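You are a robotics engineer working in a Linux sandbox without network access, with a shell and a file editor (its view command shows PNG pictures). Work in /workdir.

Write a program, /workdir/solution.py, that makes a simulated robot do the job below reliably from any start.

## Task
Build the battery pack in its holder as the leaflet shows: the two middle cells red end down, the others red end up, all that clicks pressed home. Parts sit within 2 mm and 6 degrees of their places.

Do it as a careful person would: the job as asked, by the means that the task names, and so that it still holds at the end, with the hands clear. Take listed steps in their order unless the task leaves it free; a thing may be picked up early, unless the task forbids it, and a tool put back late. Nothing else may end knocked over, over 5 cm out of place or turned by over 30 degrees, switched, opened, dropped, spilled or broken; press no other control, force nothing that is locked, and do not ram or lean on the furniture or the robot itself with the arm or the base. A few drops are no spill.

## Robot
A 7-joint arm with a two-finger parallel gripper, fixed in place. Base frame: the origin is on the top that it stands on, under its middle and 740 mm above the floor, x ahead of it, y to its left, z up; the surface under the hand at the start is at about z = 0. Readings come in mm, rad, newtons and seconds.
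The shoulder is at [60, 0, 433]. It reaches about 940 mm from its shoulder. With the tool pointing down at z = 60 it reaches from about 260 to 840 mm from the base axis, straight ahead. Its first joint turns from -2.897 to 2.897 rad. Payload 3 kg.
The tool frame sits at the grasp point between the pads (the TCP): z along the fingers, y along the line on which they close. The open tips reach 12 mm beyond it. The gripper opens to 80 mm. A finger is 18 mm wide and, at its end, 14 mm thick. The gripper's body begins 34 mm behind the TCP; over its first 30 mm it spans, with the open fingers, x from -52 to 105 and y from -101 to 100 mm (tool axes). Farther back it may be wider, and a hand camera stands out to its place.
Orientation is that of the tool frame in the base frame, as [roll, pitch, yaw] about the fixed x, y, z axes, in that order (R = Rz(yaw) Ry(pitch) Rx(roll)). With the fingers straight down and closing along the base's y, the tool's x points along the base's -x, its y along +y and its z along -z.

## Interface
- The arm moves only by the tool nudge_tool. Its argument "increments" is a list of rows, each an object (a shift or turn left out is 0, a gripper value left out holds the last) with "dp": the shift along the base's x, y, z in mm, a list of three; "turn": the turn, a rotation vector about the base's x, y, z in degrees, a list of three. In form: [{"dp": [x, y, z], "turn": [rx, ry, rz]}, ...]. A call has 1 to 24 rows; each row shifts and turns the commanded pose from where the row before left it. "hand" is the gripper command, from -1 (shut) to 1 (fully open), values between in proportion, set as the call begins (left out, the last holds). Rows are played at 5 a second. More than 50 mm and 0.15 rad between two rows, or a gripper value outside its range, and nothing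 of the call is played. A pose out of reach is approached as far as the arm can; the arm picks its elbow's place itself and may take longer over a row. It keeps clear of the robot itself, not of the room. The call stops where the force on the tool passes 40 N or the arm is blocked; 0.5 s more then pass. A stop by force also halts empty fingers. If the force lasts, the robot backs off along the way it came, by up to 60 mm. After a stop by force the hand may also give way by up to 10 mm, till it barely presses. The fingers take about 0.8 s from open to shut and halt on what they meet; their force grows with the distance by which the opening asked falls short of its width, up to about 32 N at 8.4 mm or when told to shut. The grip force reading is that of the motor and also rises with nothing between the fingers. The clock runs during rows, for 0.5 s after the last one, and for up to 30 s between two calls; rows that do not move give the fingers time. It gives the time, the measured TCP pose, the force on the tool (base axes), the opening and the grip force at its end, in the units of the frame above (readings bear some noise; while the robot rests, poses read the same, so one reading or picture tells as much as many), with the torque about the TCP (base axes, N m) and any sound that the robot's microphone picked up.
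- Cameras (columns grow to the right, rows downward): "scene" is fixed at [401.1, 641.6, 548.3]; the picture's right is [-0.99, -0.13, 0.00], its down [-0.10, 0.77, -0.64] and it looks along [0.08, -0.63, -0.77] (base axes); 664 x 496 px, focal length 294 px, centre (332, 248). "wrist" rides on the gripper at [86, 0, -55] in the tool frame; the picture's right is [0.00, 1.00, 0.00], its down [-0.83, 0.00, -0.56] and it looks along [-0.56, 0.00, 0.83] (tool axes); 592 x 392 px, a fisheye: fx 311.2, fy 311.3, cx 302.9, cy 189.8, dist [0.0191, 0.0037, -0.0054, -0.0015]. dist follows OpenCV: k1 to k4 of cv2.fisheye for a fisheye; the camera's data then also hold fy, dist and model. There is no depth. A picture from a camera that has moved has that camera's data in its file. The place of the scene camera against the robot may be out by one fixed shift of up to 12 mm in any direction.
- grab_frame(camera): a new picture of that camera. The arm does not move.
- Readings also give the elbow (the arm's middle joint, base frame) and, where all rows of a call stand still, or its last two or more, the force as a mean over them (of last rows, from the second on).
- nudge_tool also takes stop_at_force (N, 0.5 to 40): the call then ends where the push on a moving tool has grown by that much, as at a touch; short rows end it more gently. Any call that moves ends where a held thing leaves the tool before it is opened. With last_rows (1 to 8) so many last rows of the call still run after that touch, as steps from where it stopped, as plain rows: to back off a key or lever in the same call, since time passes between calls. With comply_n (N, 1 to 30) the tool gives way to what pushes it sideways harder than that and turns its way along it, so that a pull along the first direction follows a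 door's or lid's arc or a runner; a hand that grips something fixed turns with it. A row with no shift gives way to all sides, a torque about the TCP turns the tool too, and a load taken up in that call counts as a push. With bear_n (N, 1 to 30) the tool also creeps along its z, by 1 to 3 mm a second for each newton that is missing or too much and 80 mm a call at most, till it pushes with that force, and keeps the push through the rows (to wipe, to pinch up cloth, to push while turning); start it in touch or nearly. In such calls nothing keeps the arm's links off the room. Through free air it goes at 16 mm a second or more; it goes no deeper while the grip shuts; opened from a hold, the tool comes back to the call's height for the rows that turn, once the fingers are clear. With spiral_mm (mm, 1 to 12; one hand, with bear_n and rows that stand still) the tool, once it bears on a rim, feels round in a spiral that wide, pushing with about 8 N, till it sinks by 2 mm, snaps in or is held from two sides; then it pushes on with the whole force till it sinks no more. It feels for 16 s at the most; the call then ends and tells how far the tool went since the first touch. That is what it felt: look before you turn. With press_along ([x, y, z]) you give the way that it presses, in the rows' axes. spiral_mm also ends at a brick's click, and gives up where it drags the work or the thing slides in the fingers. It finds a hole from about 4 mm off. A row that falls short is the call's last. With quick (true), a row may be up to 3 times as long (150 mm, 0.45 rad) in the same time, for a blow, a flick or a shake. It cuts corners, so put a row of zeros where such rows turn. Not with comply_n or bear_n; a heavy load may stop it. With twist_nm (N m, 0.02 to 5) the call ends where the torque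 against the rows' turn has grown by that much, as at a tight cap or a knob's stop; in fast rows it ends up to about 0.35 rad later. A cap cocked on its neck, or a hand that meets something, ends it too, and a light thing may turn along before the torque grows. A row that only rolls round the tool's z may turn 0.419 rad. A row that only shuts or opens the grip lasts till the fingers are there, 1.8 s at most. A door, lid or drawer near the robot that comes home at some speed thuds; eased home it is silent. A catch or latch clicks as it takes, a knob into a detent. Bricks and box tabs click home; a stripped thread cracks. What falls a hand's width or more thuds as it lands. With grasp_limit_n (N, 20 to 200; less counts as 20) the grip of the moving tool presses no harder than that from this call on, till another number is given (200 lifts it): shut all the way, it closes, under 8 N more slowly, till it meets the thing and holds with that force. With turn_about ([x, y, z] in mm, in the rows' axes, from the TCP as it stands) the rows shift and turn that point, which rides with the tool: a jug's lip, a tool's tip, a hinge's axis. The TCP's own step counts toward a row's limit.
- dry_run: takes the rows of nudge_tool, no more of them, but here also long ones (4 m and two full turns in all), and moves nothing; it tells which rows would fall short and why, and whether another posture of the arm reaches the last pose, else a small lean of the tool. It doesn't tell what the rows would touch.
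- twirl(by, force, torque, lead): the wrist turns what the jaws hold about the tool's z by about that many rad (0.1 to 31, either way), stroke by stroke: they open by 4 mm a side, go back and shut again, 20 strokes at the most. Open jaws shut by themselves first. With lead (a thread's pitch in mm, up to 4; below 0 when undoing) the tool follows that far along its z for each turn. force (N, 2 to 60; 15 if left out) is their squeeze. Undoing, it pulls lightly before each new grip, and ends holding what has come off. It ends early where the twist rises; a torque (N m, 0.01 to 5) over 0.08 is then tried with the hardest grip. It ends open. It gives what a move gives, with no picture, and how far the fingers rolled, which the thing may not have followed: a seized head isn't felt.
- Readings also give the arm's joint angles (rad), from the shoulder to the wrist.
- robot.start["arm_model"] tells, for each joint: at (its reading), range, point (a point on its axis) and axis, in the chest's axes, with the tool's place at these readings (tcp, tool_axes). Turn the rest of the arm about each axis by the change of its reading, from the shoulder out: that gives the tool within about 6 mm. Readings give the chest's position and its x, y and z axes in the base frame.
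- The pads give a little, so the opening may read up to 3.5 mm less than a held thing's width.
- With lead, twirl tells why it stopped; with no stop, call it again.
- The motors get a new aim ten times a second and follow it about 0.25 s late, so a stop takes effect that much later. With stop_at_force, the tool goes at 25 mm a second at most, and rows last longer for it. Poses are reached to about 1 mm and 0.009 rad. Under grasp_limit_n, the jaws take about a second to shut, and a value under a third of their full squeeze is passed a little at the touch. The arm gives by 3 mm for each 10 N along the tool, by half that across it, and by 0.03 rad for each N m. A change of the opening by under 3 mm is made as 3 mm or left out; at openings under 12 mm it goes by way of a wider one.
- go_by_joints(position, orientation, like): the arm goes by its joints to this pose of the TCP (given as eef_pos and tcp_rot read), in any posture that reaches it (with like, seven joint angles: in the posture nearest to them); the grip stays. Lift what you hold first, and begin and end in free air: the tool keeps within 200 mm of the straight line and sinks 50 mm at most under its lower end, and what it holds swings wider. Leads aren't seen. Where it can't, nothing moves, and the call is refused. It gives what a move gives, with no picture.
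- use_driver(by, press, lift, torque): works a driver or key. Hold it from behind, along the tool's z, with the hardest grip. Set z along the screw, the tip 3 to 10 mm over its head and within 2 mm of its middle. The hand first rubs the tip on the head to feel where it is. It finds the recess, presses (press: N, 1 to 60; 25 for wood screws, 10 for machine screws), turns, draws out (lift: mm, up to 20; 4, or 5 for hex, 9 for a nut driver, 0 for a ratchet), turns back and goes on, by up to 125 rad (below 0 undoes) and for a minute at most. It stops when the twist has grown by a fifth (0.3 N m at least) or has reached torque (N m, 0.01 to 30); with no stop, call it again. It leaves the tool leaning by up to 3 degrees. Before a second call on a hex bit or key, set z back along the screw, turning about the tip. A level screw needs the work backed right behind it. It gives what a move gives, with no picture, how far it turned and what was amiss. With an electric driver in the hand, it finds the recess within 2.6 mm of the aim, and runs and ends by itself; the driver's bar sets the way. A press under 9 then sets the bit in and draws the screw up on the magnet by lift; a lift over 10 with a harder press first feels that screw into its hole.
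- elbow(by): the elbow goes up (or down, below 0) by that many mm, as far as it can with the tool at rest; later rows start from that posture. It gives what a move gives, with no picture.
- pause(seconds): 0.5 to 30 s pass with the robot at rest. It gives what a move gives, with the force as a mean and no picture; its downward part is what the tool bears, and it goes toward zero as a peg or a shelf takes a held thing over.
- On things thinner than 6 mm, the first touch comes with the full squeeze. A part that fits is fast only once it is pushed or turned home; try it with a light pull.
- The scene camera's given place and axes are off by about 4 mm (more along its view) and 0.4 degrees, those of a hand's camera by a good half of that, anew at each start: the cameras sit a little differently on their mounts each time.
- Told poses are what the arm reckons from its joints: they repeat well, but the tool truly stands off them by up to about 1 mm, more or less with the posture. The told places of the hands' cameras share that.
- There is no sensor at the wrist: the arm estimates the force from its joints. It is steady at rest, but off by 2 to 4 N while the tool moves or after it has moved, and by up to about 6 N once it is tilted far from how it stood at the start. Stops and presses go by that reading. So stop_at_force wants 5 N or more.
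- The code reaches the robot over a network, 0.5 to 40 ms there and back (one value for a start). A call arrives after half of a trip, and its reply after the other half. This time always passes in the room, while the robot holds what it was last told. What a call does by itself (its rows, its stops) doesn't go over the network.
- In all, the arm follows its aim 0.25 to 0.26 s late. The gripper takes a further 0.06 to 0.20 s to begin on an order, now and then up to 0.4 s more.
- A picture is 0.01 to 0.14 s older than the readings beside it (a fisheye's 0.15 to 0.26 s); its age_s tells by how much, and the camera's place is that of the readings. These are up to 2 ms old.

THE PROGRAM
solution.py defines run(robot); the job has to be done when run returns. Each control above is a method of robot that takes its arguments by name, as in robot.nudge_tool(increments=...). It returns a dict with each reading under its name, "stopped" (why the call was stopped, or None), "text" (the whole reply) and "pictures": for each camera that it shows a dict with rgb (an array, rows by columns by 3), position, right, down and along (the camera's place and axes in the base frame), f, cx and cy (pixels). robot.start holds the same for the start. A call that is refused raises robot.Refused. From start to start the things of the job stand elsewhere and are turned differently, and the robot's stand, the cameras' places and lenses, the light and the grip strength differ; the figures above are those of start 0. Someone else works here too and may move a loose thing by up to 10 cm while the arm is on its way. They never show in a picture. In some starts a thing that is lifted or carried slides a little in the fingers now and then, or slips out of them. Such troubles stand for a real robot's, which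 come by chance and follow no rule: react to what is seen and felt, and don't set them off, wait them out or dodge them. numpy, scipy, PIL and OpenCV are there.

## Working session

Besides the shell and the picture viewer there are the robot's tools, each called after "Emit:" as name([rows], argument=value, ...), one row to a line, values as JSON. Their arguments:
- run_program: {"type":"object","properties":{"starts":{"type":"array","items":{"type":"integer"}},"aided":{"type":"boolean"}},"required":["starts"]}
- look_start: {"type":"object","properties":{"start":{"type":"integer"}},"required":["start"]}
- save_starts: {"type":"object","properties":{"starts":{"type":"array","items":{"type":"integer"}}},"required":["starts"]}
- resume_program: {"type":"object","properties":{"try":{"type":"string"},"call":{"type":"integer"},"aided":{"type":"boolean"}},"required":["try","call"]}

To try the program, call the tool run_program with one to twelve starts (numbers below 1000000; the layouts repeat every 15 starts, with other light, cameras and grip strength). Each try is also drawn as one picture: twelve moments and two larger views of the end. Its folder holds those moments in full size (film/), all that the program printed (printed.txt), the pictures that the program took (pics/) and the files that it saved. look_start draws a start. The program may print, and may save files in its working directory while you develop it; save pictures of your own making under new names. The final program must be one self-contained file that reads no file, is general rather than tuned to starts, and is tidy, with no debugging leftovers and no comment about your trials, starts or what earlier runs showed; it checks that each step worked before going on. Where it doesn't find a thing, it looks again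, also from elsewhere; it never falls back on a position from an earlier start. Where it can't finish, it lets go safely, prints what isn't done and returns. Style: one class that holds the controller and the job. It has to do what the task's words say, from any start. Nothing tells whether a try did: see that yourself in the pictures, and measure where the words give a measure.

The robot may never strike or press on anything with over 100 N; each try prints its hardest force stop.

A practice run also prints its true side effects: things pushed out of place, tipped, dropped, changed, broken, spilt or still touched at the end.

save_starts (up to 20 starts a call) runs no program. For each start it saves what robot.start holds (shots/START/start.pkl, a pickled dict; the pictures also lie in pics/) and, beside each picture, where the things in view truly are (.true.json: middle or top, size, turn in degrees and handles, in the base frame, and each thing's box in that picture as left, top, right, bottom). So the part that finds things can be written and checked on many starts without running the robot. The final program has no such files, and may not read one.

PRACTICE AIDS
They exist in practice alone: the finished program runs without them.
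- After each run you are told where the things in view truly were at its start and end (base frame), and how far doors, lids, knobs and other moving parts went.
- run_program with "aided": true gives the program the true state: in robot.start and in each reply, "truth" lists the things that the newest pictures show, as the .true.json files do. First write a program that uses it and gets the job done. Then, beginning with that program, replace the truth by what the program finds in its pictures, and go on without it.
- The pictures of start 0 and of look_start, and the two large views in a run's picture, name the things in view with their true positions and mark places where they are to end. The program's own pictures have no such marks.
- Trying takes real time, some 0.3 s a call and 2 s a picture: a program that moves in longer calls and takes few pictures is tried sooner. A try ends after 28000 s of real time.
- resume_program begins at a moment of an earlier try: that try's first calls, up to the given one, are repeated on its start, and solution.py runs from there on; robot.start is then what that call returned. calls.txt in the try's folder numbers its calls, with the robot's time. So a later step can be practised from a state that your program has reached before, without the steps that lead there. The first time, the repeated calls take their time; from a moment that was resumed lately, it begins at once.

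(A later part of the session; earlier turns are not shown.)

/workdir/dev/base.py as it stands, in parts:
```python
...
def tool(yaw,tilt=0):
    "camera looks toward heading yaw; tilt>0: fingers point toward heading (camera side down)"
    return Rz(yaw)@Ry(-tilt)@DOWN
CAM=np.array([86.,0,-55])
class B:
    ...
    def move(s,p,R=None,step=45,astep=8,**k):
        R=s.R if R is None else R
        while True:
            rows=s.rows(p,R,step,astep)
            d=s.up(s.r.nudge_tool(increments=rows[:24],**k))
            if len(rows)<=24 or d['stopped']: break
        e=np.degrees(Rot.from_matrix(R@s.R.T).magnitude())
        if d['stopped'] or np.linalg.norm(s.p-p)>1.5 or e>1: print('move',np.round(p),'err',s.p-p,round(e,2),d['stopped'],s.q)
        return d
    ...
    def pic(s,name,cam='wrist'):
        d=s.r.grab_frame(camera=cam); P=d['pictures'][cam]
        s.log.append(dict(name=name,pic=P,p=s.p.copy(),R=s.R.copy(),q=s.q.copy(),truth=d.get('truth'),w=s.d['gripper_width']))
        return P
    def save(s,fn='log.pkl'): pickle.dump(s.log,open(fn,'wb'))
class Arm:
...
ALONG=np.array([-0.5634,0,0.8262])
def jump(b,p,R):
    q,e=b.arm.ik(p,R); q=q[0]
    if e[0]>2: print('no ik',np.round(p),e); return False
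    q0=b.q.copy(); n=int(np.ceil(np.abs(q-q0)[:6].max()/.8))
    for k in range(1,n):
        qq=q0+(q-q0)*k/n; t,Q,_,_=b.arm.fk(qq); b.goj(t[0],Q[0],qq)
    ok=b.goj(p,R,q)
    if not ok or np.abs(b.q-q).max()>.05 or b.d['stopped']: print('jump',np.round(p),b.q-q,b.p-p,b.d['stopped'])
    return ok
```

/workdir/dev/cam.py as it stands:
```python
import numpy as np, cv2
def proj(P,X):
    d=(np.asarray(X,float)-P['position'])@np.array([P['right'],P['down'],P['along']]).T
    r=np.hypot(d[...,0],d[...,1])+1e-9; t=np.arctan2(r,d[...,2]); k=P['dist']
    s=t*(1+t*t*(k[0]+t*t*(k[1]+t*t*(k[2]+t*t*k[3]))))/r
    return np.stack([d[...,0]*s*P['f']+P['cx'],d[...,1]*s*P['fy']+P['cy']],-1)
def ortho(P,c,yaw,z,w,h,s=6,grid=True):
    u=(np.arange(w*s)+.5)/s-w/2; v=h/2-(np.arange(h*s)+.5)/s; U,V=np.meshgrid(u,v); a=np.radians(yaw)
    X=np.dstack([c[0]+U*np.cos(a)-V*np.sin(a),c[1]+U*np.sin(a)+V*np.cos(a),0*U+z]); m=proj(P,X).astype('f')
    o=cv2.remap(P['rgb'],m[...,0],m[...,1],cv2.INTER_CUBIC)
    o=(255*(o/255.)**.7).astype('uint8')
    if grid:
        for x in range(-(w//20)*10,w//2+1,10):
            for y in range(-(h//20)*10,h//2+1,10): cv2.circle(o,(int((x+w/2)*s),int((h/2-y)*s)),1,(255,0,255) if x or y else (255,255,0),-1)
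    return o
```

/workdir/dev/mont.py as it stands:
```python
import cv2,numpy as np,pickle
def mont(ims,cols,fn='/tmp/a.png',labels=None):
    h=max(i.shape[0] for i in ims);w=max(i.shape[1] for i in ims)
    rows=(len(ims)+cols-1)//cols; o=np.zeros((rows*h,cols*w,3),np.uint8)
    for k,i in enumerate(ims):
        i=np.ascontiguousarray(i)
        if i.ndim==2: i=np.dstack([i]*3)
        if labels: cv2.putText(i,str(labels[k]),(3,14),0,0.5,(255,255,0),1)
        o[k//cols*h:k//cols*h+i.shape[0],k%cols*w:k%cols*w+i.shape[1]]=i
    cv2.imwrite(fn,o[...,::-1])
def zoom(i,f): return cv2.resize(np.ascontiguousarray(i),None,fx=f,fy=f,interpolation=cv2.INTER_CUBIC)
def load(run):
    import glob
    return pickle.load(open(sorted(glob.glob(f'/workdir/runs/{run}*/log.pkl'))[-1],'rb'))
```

View /tmp/a.png

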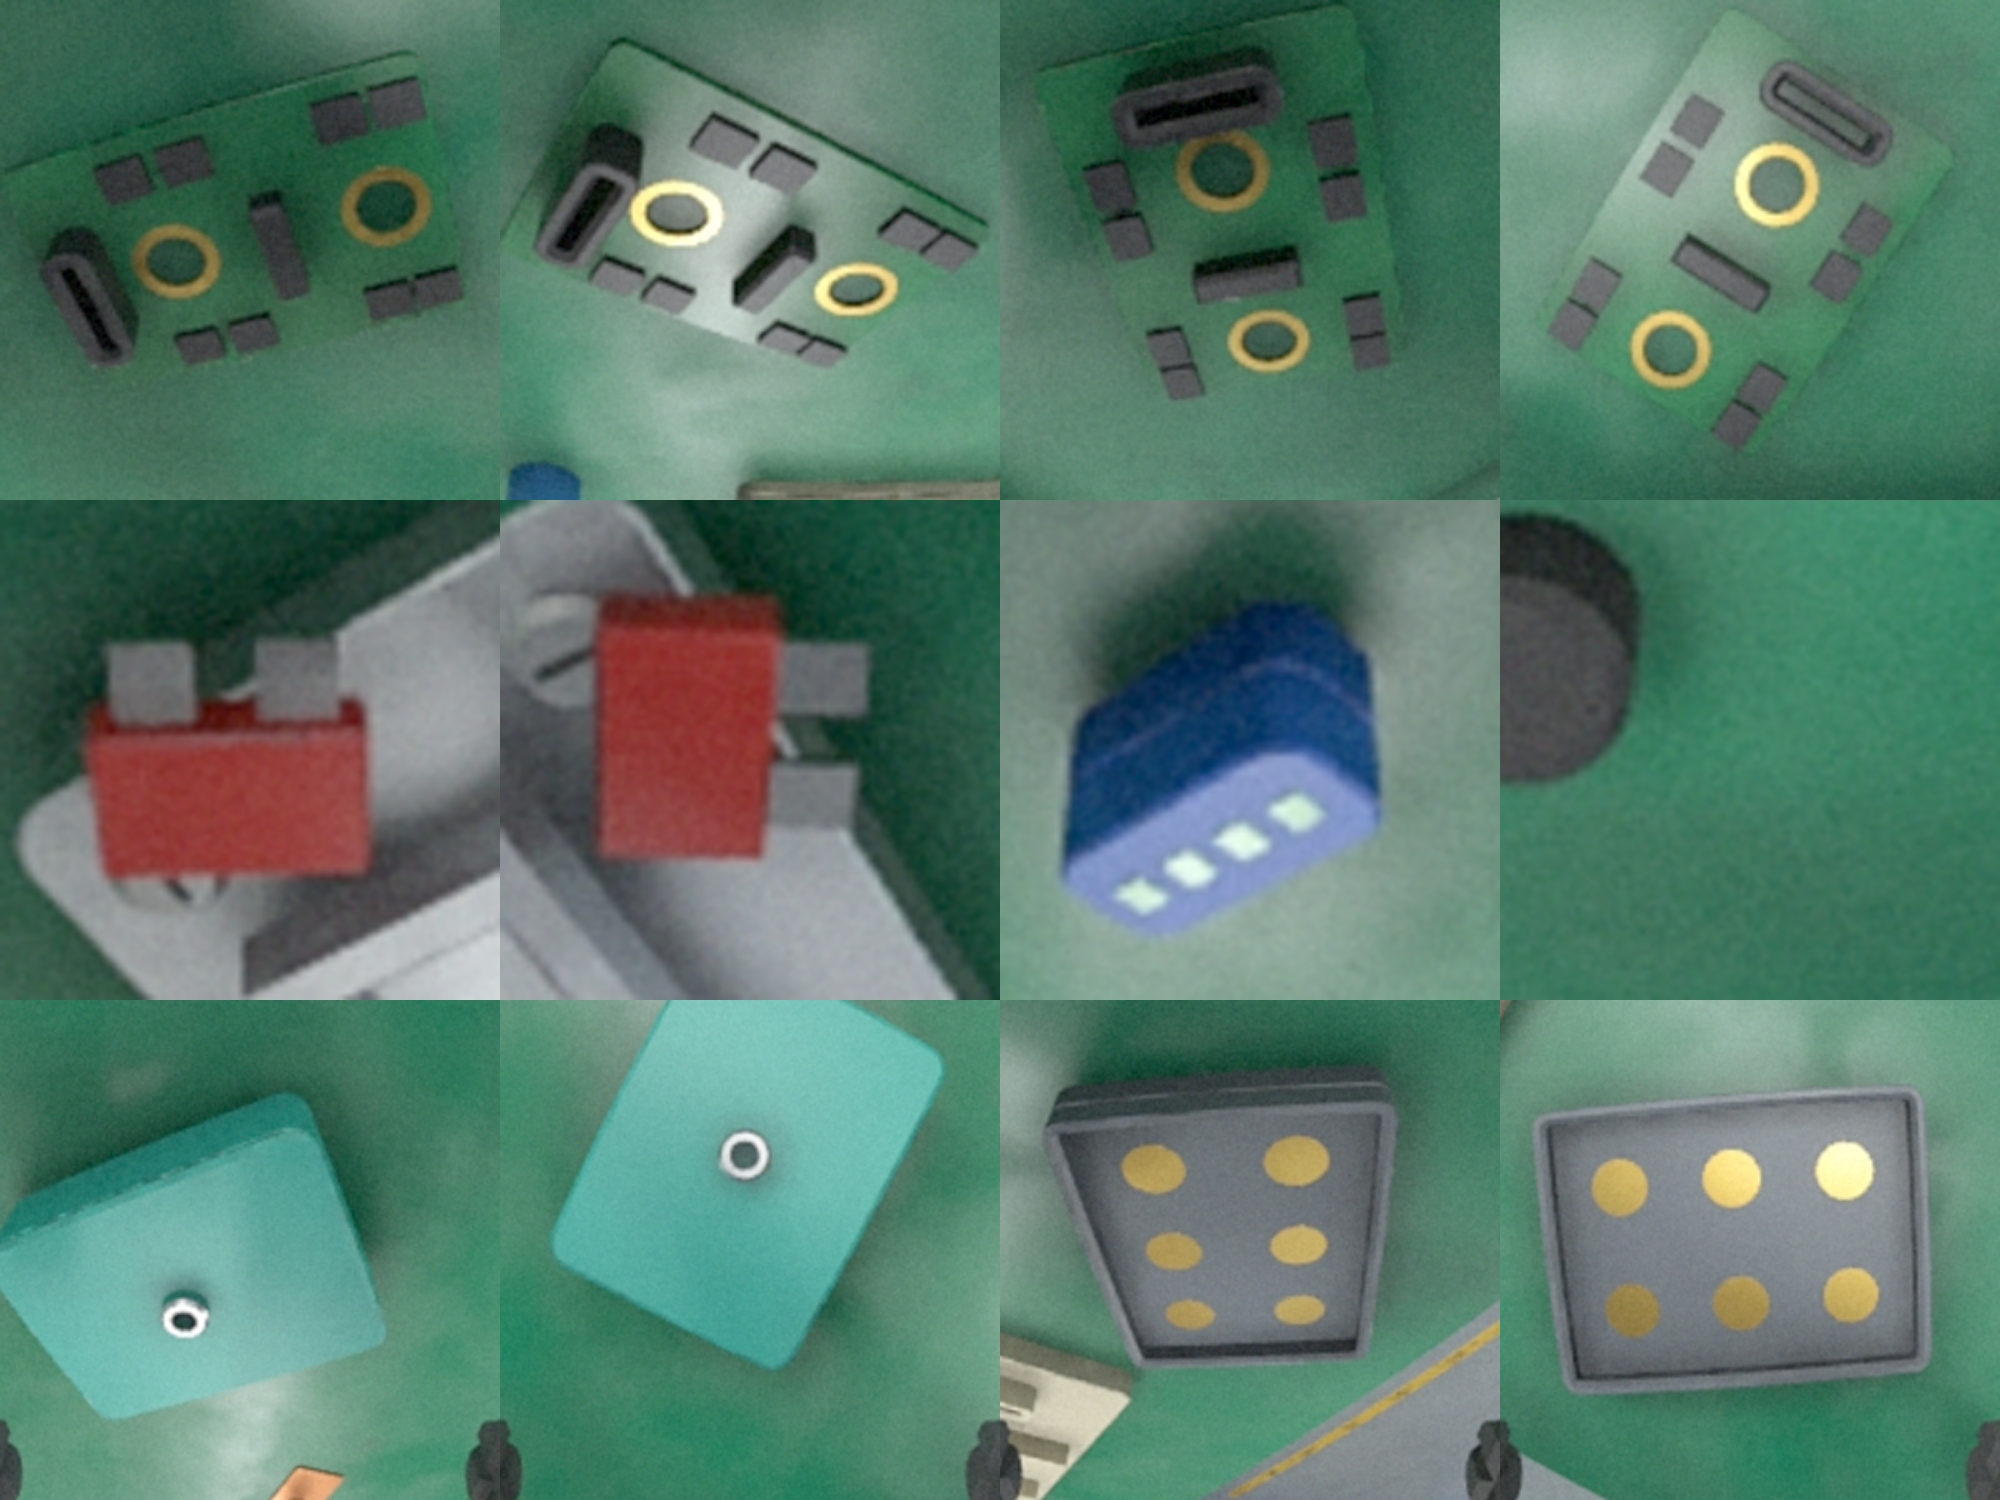

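```bash
cd /workdir; python3 -c "
import sys; sys.path.insert(0,'dev')
from mont import *
from cam import *
L=load('008'); L4=load('004')
def top(n): return min([l for l in L if l['name']==n],key=lambda l:l['pic']['along'][2])['pic']
ims=[ortho(top('board'),(464,-357),16,2,80,66),ortho(top('foot'),(680,-171),169,11,80,66),ortho(top('lower'),(413,-155),-54,20,80,66),ortho(top('upper'),(283,95),139,13,80,66),
ortho(top('insul'),(815,-352),135,19,80,66),ortho(L4[36]['pic'],(573,369),-78,1.5,80,66),ortho(top('narrow'),(539,-88),18,1.5,80,66),ortho(top('lid'),(444,-1),-30,26,100,82,4.8) if 0 else ortho(top('ind'),(658,-553),179,14,80,66)]
mont(ims,4)
ims=[ortho(top('holder'),(527,-236),-45,10,160,120,4),ortho(top('tray'),(727,-261),-45,6,220,120,3),ortho(top('rack'),(623,-420),-45,16,160,120,4),ortho(top('lid'),(444,-1),-45,26,160,120,4)]+[l['pic']['rgb'] for l in L if l['name']=='sleeve']
mont(ims,3,'/tmp/b.png')
"
```

```text
(no output)
```

View /tmp/a.png

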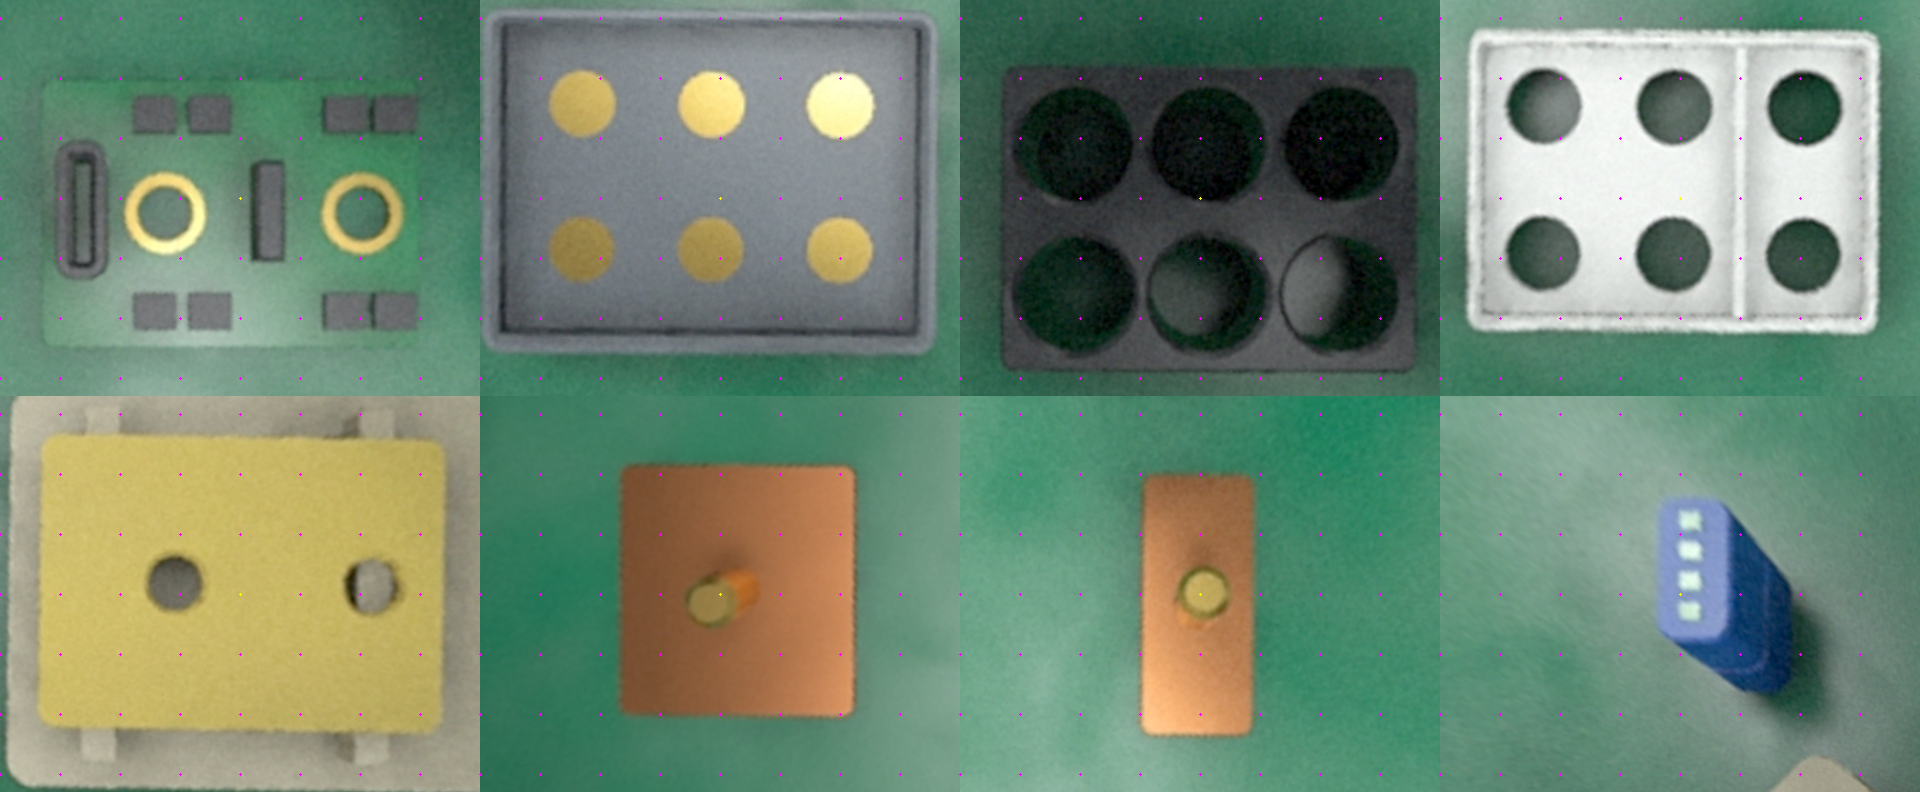

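View /tmp/b.png

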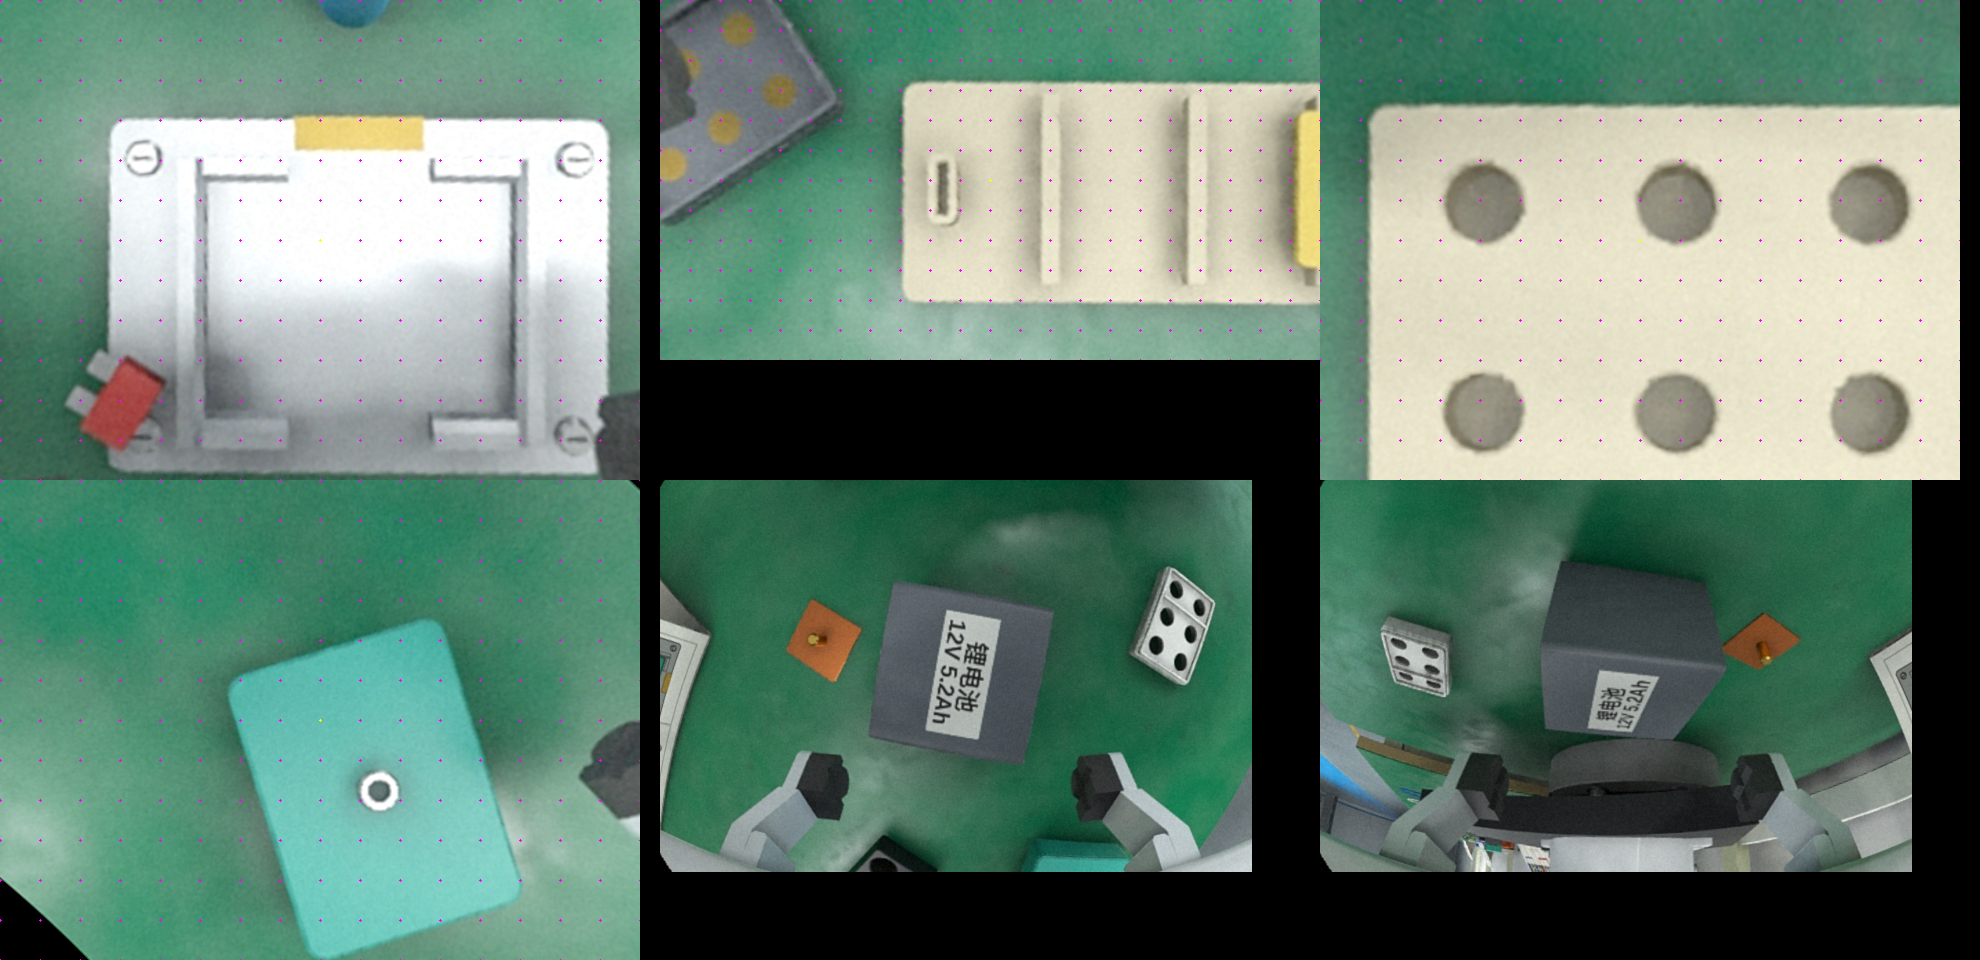

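```bash
cd /workdir
cat > dev/e3.py <<'E'
def run(robot):
    b=B(robot); b.arm=Arm(robot.start); t0=time.time()
    tr=robot.start['truth']; b.log.append(dict(name='scene',pic=robot.start['pictures']['scene'],truth=tr))
    b.move([b.p[0],b.p[1],400])
    for yaw in (-60,0,60):
        jump(b,[430,0,430],tool(yaw,-8)); b.pic('first')
    T=[t for l in b.log for t in l['truth']]
    T=list({(t['name'],tuple(t['centre'])):t for t in T}.values())
    C=np.array([t['centre'] for t in T]); a=np.radians(round([t for t in T if t['name']=='insulating plate'][0]['yaw']/45)*45)
    ex=np.array([np.cos(a),np.sin(a),0]); ey=np.array([-ex[1],ex[0],0])
    u=C@ex; v=C@ey; c=ex*(u.max()+u.min())/2+ey*(v.max()+v.min())/2
    for i,j in [(-1,-1),(-1,1),(0,1),(0,-1),(1,-1),(1,1)]:
        t=c+ex*i*260+ey*j*110; az=np.degrees(np.arctan2(t[1],t[0]-60)); r=np.hypot(t[1],t[0]-60)
        tilt=np.interp(r,[150,450,750],[-45,-28,-12]); R=tool(az,tilt); al=R@ALONG
        cam=t-al*(410/-al[2]); p=cam-R@CAM
        if jump(b,p,R): b.pic('survey')
    for t in sorted(T,key=lambda t:np.arctan2(t['centre'][1],t['centre'][0]-60)):
        c=np.array(t['centre']); az=np.degrees(np.arctan2(c[1],c[0]-60)); r=np.hypot(c[1],c[0]-60)
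        if r<300 or (t['name']=='lithium cell' and r<600): continue
        R=tool(az,0 if r<750 else 12); p=c-R@ALONG*195-R@CAM
        b.move([b.p[0],b.p[1],max(b.p[2],300)])
        if not jump(b,[p[0],p[1],300],R): continue
        d=b.move(p,R,step=14); b.pic(t['name'])
    b.save(); print(time.time()-t0)
E
cat dev/base.py dev/e3.py | sed "s/print('jump'/(lambda *a:0)('jump'/; s/print('move'/d['stopped'] and print('move'/" > solution.py
```

```text
(no output)
```

Emit:
run_program(starts=[0,1,3,6,8,13], aided=true)

```text
start 0: the program ran to its end; ended at 109 s after 76 calls; force stops 0; side effects: none; picture: runs/009_start0/film.png
truly, at the start (base frame, mm): pack foot middle [352.0, 338.0, 6.0], turned -97.0 degrees; lower cell spacer middle [408.0, 38.0, 10.0], turned 15.0 degrees; lithium cell middle [862.0, 174.0, 33.0], turned -168.0 degrees; lithium cell middle [786.0, -3.0, 33.0], turned 28.0 degrees; lithium cell middle [777.0, 173.0, 37.0], turned 146.0 degrees; lithium cell middle [615.0, 64.0, 33.0], turned 169.0 degrees; lithium cell middle [432.0, 339.0, 33.0], turned 39.0 degrees; lithium cell middle [747.0, 43.0, 33.0], turned -130.0 degrees; upper cell spacer middle [131.0, 317.0, 7.0], turned -93.0 degrees; wide bus plate middle [573.0, 369.0, 8.0], turned -78.0 degrees; narrow bus plate middle [488.0, 106.0, 8.0], turned 104.0 degrees; insulating plate middle [814.0, 277.0, 18.0], turned 174.0 degrees; protection board middle [473.0, 197.0, 14.0], turned 32.0 degrees; red fuse middle [566.0, 278.0, 3.0], turned 165.0 degrees; charge indicator middle [704.0, 35.0, 7.0], turned -36.0 degrees; pack sleeve middle [225.0, 161.0, 28.0], turned 151.0 degrees
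truly, at the end (base frame, mm): pack foot middle [352.0, 338.0, 6.0], turned -97.0 degrees; lower cell spacer middle [408.0, 38.0, 10.0], turned 15.0 degrees; lithium cell middle [862.0, 174.0, 33.0], turned -168.0 degrees; lithium cell middle [786.0, -3.0, 33.0], turned 28.0 degrees; lithium cell middle [777.0, 173.0, 37.0], turned 146.0 degrees; lithium cell middle [615.0, 64.0, 33.0], turned 169.0 degrees; lithium cell middle [432.0, 339.0, 33.0], turned 39.0 degrees; lithium cell middle [747.0, 43.0, 33.0], turned -130.0 degrees; upper cell spacer middle [131.0, 317.0, 7.0], turned -93.0 degrees; wide bus plate middle [573.0, 369.0, 8.0], turned -78.0 degrees; narrow bus plate middle [488.0, 106.0, 8.0], turned 104.0 degrees; insulating plate middle [814.0, 277.0, 18.0], turned 174.0 degrees; protection board middle [473.0, 197.0, 14.0], turned 32.0 degrees; red fuse middle [566.0, 278.0, 3.0], turned 165.0 degrees; charge indicator middle [704.0, 35.0, 7.0], turned -36.0 degrees; pack sleeve middle [225.0, 161.0, 28.0], turned 151.0 degrees
no ik [126. 294. 300.] [27.13]
59.024460315704346

start 1: the program ran to its end; ended at 82 s after 59 calls; force stops 0; side effects: none; picture: runs/009_start1/film.png
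truly, at the start (base frame, mm): pack foot middle [628.0, -116.0, 6.0], turned 77.0 degrees; lower cell spacer middle [725.0, 196.0, 10.0], turned 10.0 degrees; lithium cell middle [236.0, 83.0, 37.0], turned 47.0 degrees; lithium cell middle [271.0, 254.0, 33.0], turned 156.0 degrees; lithium cell middle [282.0, 97.0, 37.0], turned -17.0 degrees; lithium cell middle [267.0, 146.0, 37.0], turned -7.0 degrees; lithium cell middle [423.0, -80.0, 33.0], turned -41.0 degrees; lithium cell middle [467.0, 173.0, 33.0], turned 16.0 degrees; upper cell spacer middle [877.0, 122.0, 7.0], turned -14.0 degrees; wide bus plate middle [512.0, -116.0, 8.0], turned -157.0 degrees; narrow bus plate middle [797.0, -28.0, 8.0], turned -49.0 degrees; insulating plate middle [225.0, -3.0, 18.0], turned -1.0 degrees; protection board middle [468.0, 59.0, 21.0], turned 170.0 degrees; red fuse middle [587.0, -13.0, 3.0], turned -18.0 degrees; charge indicator middle [393.0, 267.0, 7.0], turned 112.0 degrees; pack sleeve middle [567.0, 174.0, 28.0], turned -39.0 degrees
truly, at the end (base frame, mm): pack foot middle [628.0, -116.0, 6.0], turned 77.0 degrees; lower cell spacer middle [725.0, 196.0, 10.0], turned 10.0 degrees; lithium cell middle [236.0, 83.0, 37.0], turned 47.0 degrees; lithium cell middle [271.0, 254.0, 33.0], turned 156.0 degrees; lithium cell middle [282.0, 97.0, 37.0], turned -17.0 degrees; lithium cell middle [267.0, 146.0, 37.0], turned -7.0 degrees; lithium cell middle [423.0, -80.0, 33.0], turned -41.0 degrees; lithium cell middle [467.0, 173.0, 33.0], turned 16.0 degrees; upper cell spacer middle [877.0, 122.0, 7.0], turned -14.0 degrees; wide bus plate middle [512.0, -116.0, 8.0], turned -157.0 degrees; narrow bus plate middle [797.0, -28.0, 8.0], turned -49.0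 degrees; insulating plate middle [225.0, -3.0, 18.0], turned -1.0 degrees; protection board middle [468.0, 59.0, 21.0], turned 170.0 degrees; red fuse middle [587.0, -13.0, 3.0], turned -18.0 degrees; charge indicator middle [393.0, 267.0, 7.0], turned 112.0 degrees; pack sleeve middle [567.0, 174.0, 28.0], turned -39.0 degrees
48.25691294670105

start 3: the program ran to its end; ended at 97 s after 71 calls; force stops 0; side effects: none; picture: runs/009_start3/film.png
truly, at the start (base frame, mm): pack foot middle [430.0, 286.0, 6.0], turned 76.0 degrees; lower cell spacer middle [322.0, 363.0, 10.0], turned -170.0 degrees; lithium cell middle [885.0, 101.0, 33.0], turned -148.0 degrees; lithium cell middle [677.0, -32.0, 33.0], turned -98.0 degrees; lithium cell middle [659.0, 151.0, 33.0], turned 43.0 degrees; lithium cell middle [745.0, 104.0, 37.0], turned 156.0 degrees; lithium cell middle [566.0, 87.0, 33.0], turned 50.0 degrees; lithium cell middle [609.0, 68.0, 33.0], turned -77.0 degrees; upper cell spacer middle [175.0, 334.0, 7.0], turned 15.0 degrees; wide bus plate middle [572.0, 342.0, 8.0], turned -149.0 degrees; narrow bus plate middle [316.0, 207.0, 8.0], turned -70.0 degrees; insulating plate middle [812.0, 287.0, 18.0], turned -168.0 degrees; protection board middle [414.0, 288.0, 15.0], turned -148.0 degrees; red fuse middle [454.0, 68.0, 14.0], turned -54.0 degrees; charge indicator middle [569.0, 42.0, 7.0], turned 65.0 degrees; pack sleeve middle [231.0, 36.0, 28.0], turned -98.0 degrees
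truly, at the end (base frame, mm): pack foot middle [430.0, 286.0, 6.0], turned 76.0 degrees; lower cell spacer middle [322.0, 363.0, 10.0], turned -170.0 degrees; lithium cell middle [885.0, 101.0, 33.0], turned -148.0 degrees; lithium cell middle [677.0, -32.0, 33.0], turned -98.0 degrees; lithium cell middle [659.0, 151.0, 33.0], turned 43.0 degrees; lithium cell middle [745.0, 104.0, 37.0], turned 156.0 degrees; lithium cell middle [566.0, 87.0, 33.0], turned 50.0 degrees; lithium cell middle [609.0, 68.0, 33.0], turned -77.0 degrees; upper cell spacer middle [175.0, 334.0, 7.0], turned 15.0 degrees; wide bus plate middle [572.0, 342.0, 8.0], turned -149.0 degrees; narrow bus plate middle [316.0, 207.0, 8.0], turned -70.0 degrees; insulating plate middle [812.0, 287.0, 18.0], turned -168.0 degrees; protection board middle [414.0, 288.0, 15.0], turned -148.0 degrees; charge indicator middle [569.0, 42.0, 7.0], turned 65.0 degrees; pack sleeve middle [231.0, 36.0, 28.0], turned -98.0 degrees; pack lid middle [357.0, 105.0, 16.0], turned -14.0 degrees
no ik [297. 192. 300.] [18.56]
56.32572031021118

start 6: the program ran to its end; ended at 76 s after 54 calls; force stops 0; side effects: none; picture: runs/009_start6/film.png
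truly, at the start (base frame, mm): pack foot middle [651.0, -42.0, 6.0], turned -30.0 degrees; lower cell spacer middle [548.0, -99.0, 10.0], turned -27.0 degrees; lithium cell middle [292.0, -136.0, 33.0], turned 109.0 degrees; lithium cell middle [209.0, 245.0, 33.0], turned 30.0 degrees; lithium cell middle [332.0, -131.0, 33.0], turned -62.0 degrees; lithium cell middle [325.0, 228.0, 33.0], turned 109.0 degrees; lithium cell middle [451.0, -76.0, 33.0], turned 8.0 degrees; lithium cell middle [394.0, 223.0, 33.0], turned -82.0 degrees; upper cell spacer middle [878.0, 153.0, 7.0], turned -142.0 degrees; wide bus plate middle [560.0, 168.0, 8.0], turned 62.0 degrees; narrow bus plate middle [464.0, 141.0, 8.0], turned 16.0 degrees; insulating plate middle [228.0, -7.0, 18.0], turned 3.0 degrees; protection board middle [580.0, 204.0, 6.0], turned -117.0 degrees; red fuse middle [647.0, -61.0, 11.0], turned 60.0 degrees; charge indicator middle [195.0, 95.0, 7.0], turned 41.0 degrees; pack sleeve middle [876.0, -45.0, 28.0], turned -176.0 degrees
truly, at the end (base frame, mm): pack foot middle [651.0, -42.0, 6.0], turned -30.0 degrees; lower cell spacer middle [548.0, -99.0, 10.0], turned -27.0 degrees; lithium cell middle [292.0, -136.0, 33.0], turned 109.0 degrees; lithium cell middle [209.0, 245.0, 33.0], turned 30.0 degrees; lithium cell middle [332.0, -131.0, 33.0], turned -62.0 degrees; lithium cell middle [325.0, 228.0, 33.0], turned 109.0 degrees; lithium cell middle [451.0, -76.0, 33.0], turned 8.0 degrees; lithium cell middle [394.0, 223.0, 33.0], turned -82.0 degrees; upper cell spacer middle [878.0, 153.0, 7.0], turned -142.0 degrees; wide bus plate middle [560.0, 168.0, 8.0], turned 62.0 degrees; narrow bus plate middle [464.0, 141.0, 8.0], turned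 16.0 degrees; insulating plate middle [228.0, -7.0, 18.0], turned 3.0 degrees; protection board middle [580.0, 204.0, 6.0], turned -117.0 degrees; red fuse middle [647.0, -61.0, 11.0], turned 60.0 degrees; charge indicator middle [195.0, 95.0, 7.0], turned 41.0 degrees; pack sleeve middle [876.0, -45.0, 28.0], turned -176.0 degrees
43.53424119949341

start 8: the program ran to its end; ended at 88 s after 63 calls; force stops 0; side effects: none; picture: runs/009_start8/film.png
truly, at the start (base frame, mm): pack foot middle [598.0, -502.0, 6.0], turned 97.0 degrees; lower cell spacer middle [776.0, -327.0, 10.0], turned 63.0 degrees; lithium cell middle [272.0, -121.0, 33.0], turned -15.0 degrees; lithium cell middle [405.0, -6.0, 33.0], turned -127.0 degrees; lithium cell middle [315.0, -104.0, 37.0], turned -77.0 degrees; lithium cell middle [350.0, -66.0, 37.0], turned -67.0 degrees; lithium cell middle [328.0, -414.0, 33.0], turned 50.0 degrees; lithium cell middle [486.0, -141.0, 33.0], turned 151.0 degrees; upper cell spacer middle [400.0, -432.0, 7.0], turned -133.0 degrees; wide bus plate middle [539.0, -286.0, 8.0], turned 17.0 degrees; narrow bus plate middle [419.0, -176.0, 8.0], turned -19.0 degrees; insulating plate middle [199.0, -142.0, 18.0], turned -45.0 degrees; protection board middle [348.0, -266.0, 13.0], turned -110.0 degrees; red fuse middle [290.0, -325.0, 3.0], turned -71.0 degrees; charge indicator middle [507.0, -449.0, 7.0], turned -99.0 degrees; pack sleeve middle [700.0, -553.0, 28.0], turned 35.0 degrees
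truly, at the end (base frame, mm): pack foot middle [598.0, -502.0, 6.0], turned 97.0 degrees; lower cell spacer middle [776.0, -327.0, 10.0], turned 63.0 degrees; lithium cell middle [272.0, -121.0, 33.0], turned -15.0 degrees; lithium cell middle [405.0, -6.0, 33.0], turned -127.0 degrees; lithium cell middle [315.0, -104.0, 37.0], turned -77.0 degrees; lithium cell middle [350.0, -66.0, 37.0], turned -67.0 degrees; lithium cell middle [328.0, -414.0, 33.0], turned 50.0 degrees; lithium cell middle [486.0, -141.0, 33.0], turned 151.0 degrees; upper cell spacer middle [400.0, -432.0, 7.0], turned -133.0 degrees; wide bus plate middle [539.0, -286.0, 8.0], turned 17.0 degrees; narrow bus plate middle [419.0, -176.0, 8.0], turned -19.0 degrees; insulating plate middle [199.0, -142.0, 18.0], turned -45.0 degrees; protection board middle [348.0, -266.0, 13.0], turned -110.0 degrees; red fuse middle [290.0, -325.0, 3.0], turned -71.0 degrees; charge indicator middle [507.0, -449.0, 7.0], turned -99.0 degrees; pack sleeve middle [700.0, -553.0, 28.0], turned 35.0 degrees
51.006991386413574

start 13: the program ran to its end; ended at 84 s after 60 calls; force stops 0; side effects: none; picture: runs/009_start13/film.png
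truly, at the start (base frame, mm): pack foot middle [651.0, -582.0, 6.0], turned -151.0 degrees; lower cell spacer middle [546.0, -628.0, 10.0], turned -138.0 degrees; lithium cell middle [270.0, -122.0, 33.0], turned 81.0 degrees; lithium cell middle [335.0, 72.0, 33.0], turned 30.0 degrees; lithium cell middle [318.0, -114.0, 37.0], turned -79.0 degrees; lithium cell middle [381.0, -23.0, 33.0], turned -35.0 degrees; lithium cell middle [349.0, -439.0, 33.0], turned -127.0 degrees; lithium cell middle [491.0, -228.0, 33.0], turned -3.0 degrees; upper cell spacer middle [474.0, -424.0, 7.0], turned -122.0 degrees; wide bus plate middle [401.0, -386.0, 8.0], turned -95.0 degrees; narrow bus plate middle [711.0, -301.0, 8.0], turned 4.0 degrees; insulating plate middle [216.0, -172.0, 18.0], turned -58.0 degrees; protection board middle [517.0, -298.0, 10.0], turned 67.0 degrees; red fuse middle [333.0, -284.0, 6.0], turned 5.0 degrees; charge indicator middle [475.0, -117.0, 7.0], turned 147.0 degrees; pack sleeve middle [659.0, -429.0, 28.0], turned 152.0 degrees
truly, at the end (base frame, mm): pack foot middle [651.0, -582.0, 6.0], turned -151.0 degrees; lower cell spacer middle [546.0, -628.0, 10.0], turned -138.0 degrees; lithium cell middle [270.0, -122.0, 33.0], turned 81.0 degrees; lithium cell middle [335.0, 72.0, 33.0], turned 30.0 degrees; lithium cell middle [318.0, -114.0, 37.0], turned -79.0 degrees; lithium cell middle [381.0, -23.0, 33.0], turned -35.0 degrees; lithium cell middle [349.0, -439.0, 33.0], turned -127.0 degrees; lithium cell middle [491.0, -228.0, 33.0], turned -3.0 degrees; upper cell spacer middle [474.0, -424.0, 7.0], turned -122.0 degrees; wide bus plate middle [401.0, -386.0, 8.0], turned -95.0 degrees; narrow bus plate middle [711.0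, -301.0, 8.0], turned 4.0 degrees; insulating plate middle [216.0, -172.0, 18.0], turned -58.0 degrees; protection board middle [517.0, -298.0, 10.0], turned 67.0 degrees; red fuse middle [333.0, -284.0, 6.0], turned 5.0 degrees; charge indicator middle [475.0, -117.0, 7.0], turned 147.0 degrees; pack sleeve middle [659.0, -429.0, 28.0], turned 152.0 degrees
48.19412446022034
```

```bash
cd /workdir
python3 -c "
import sys; sys.path.insert(0,'dev')
from mont import *
ims=[]
for s,ks in ((3,(1,2,4,7)),(8,(1,2,4,9)),(1,(2,3,5,7))):
    L=load(f'009_start{s}'); ims+=[L[k]['pic']['rgb'] for k in ks]
mont([zoom(i,.85) for i in ims],4)
"
```

```text
(no output)
```

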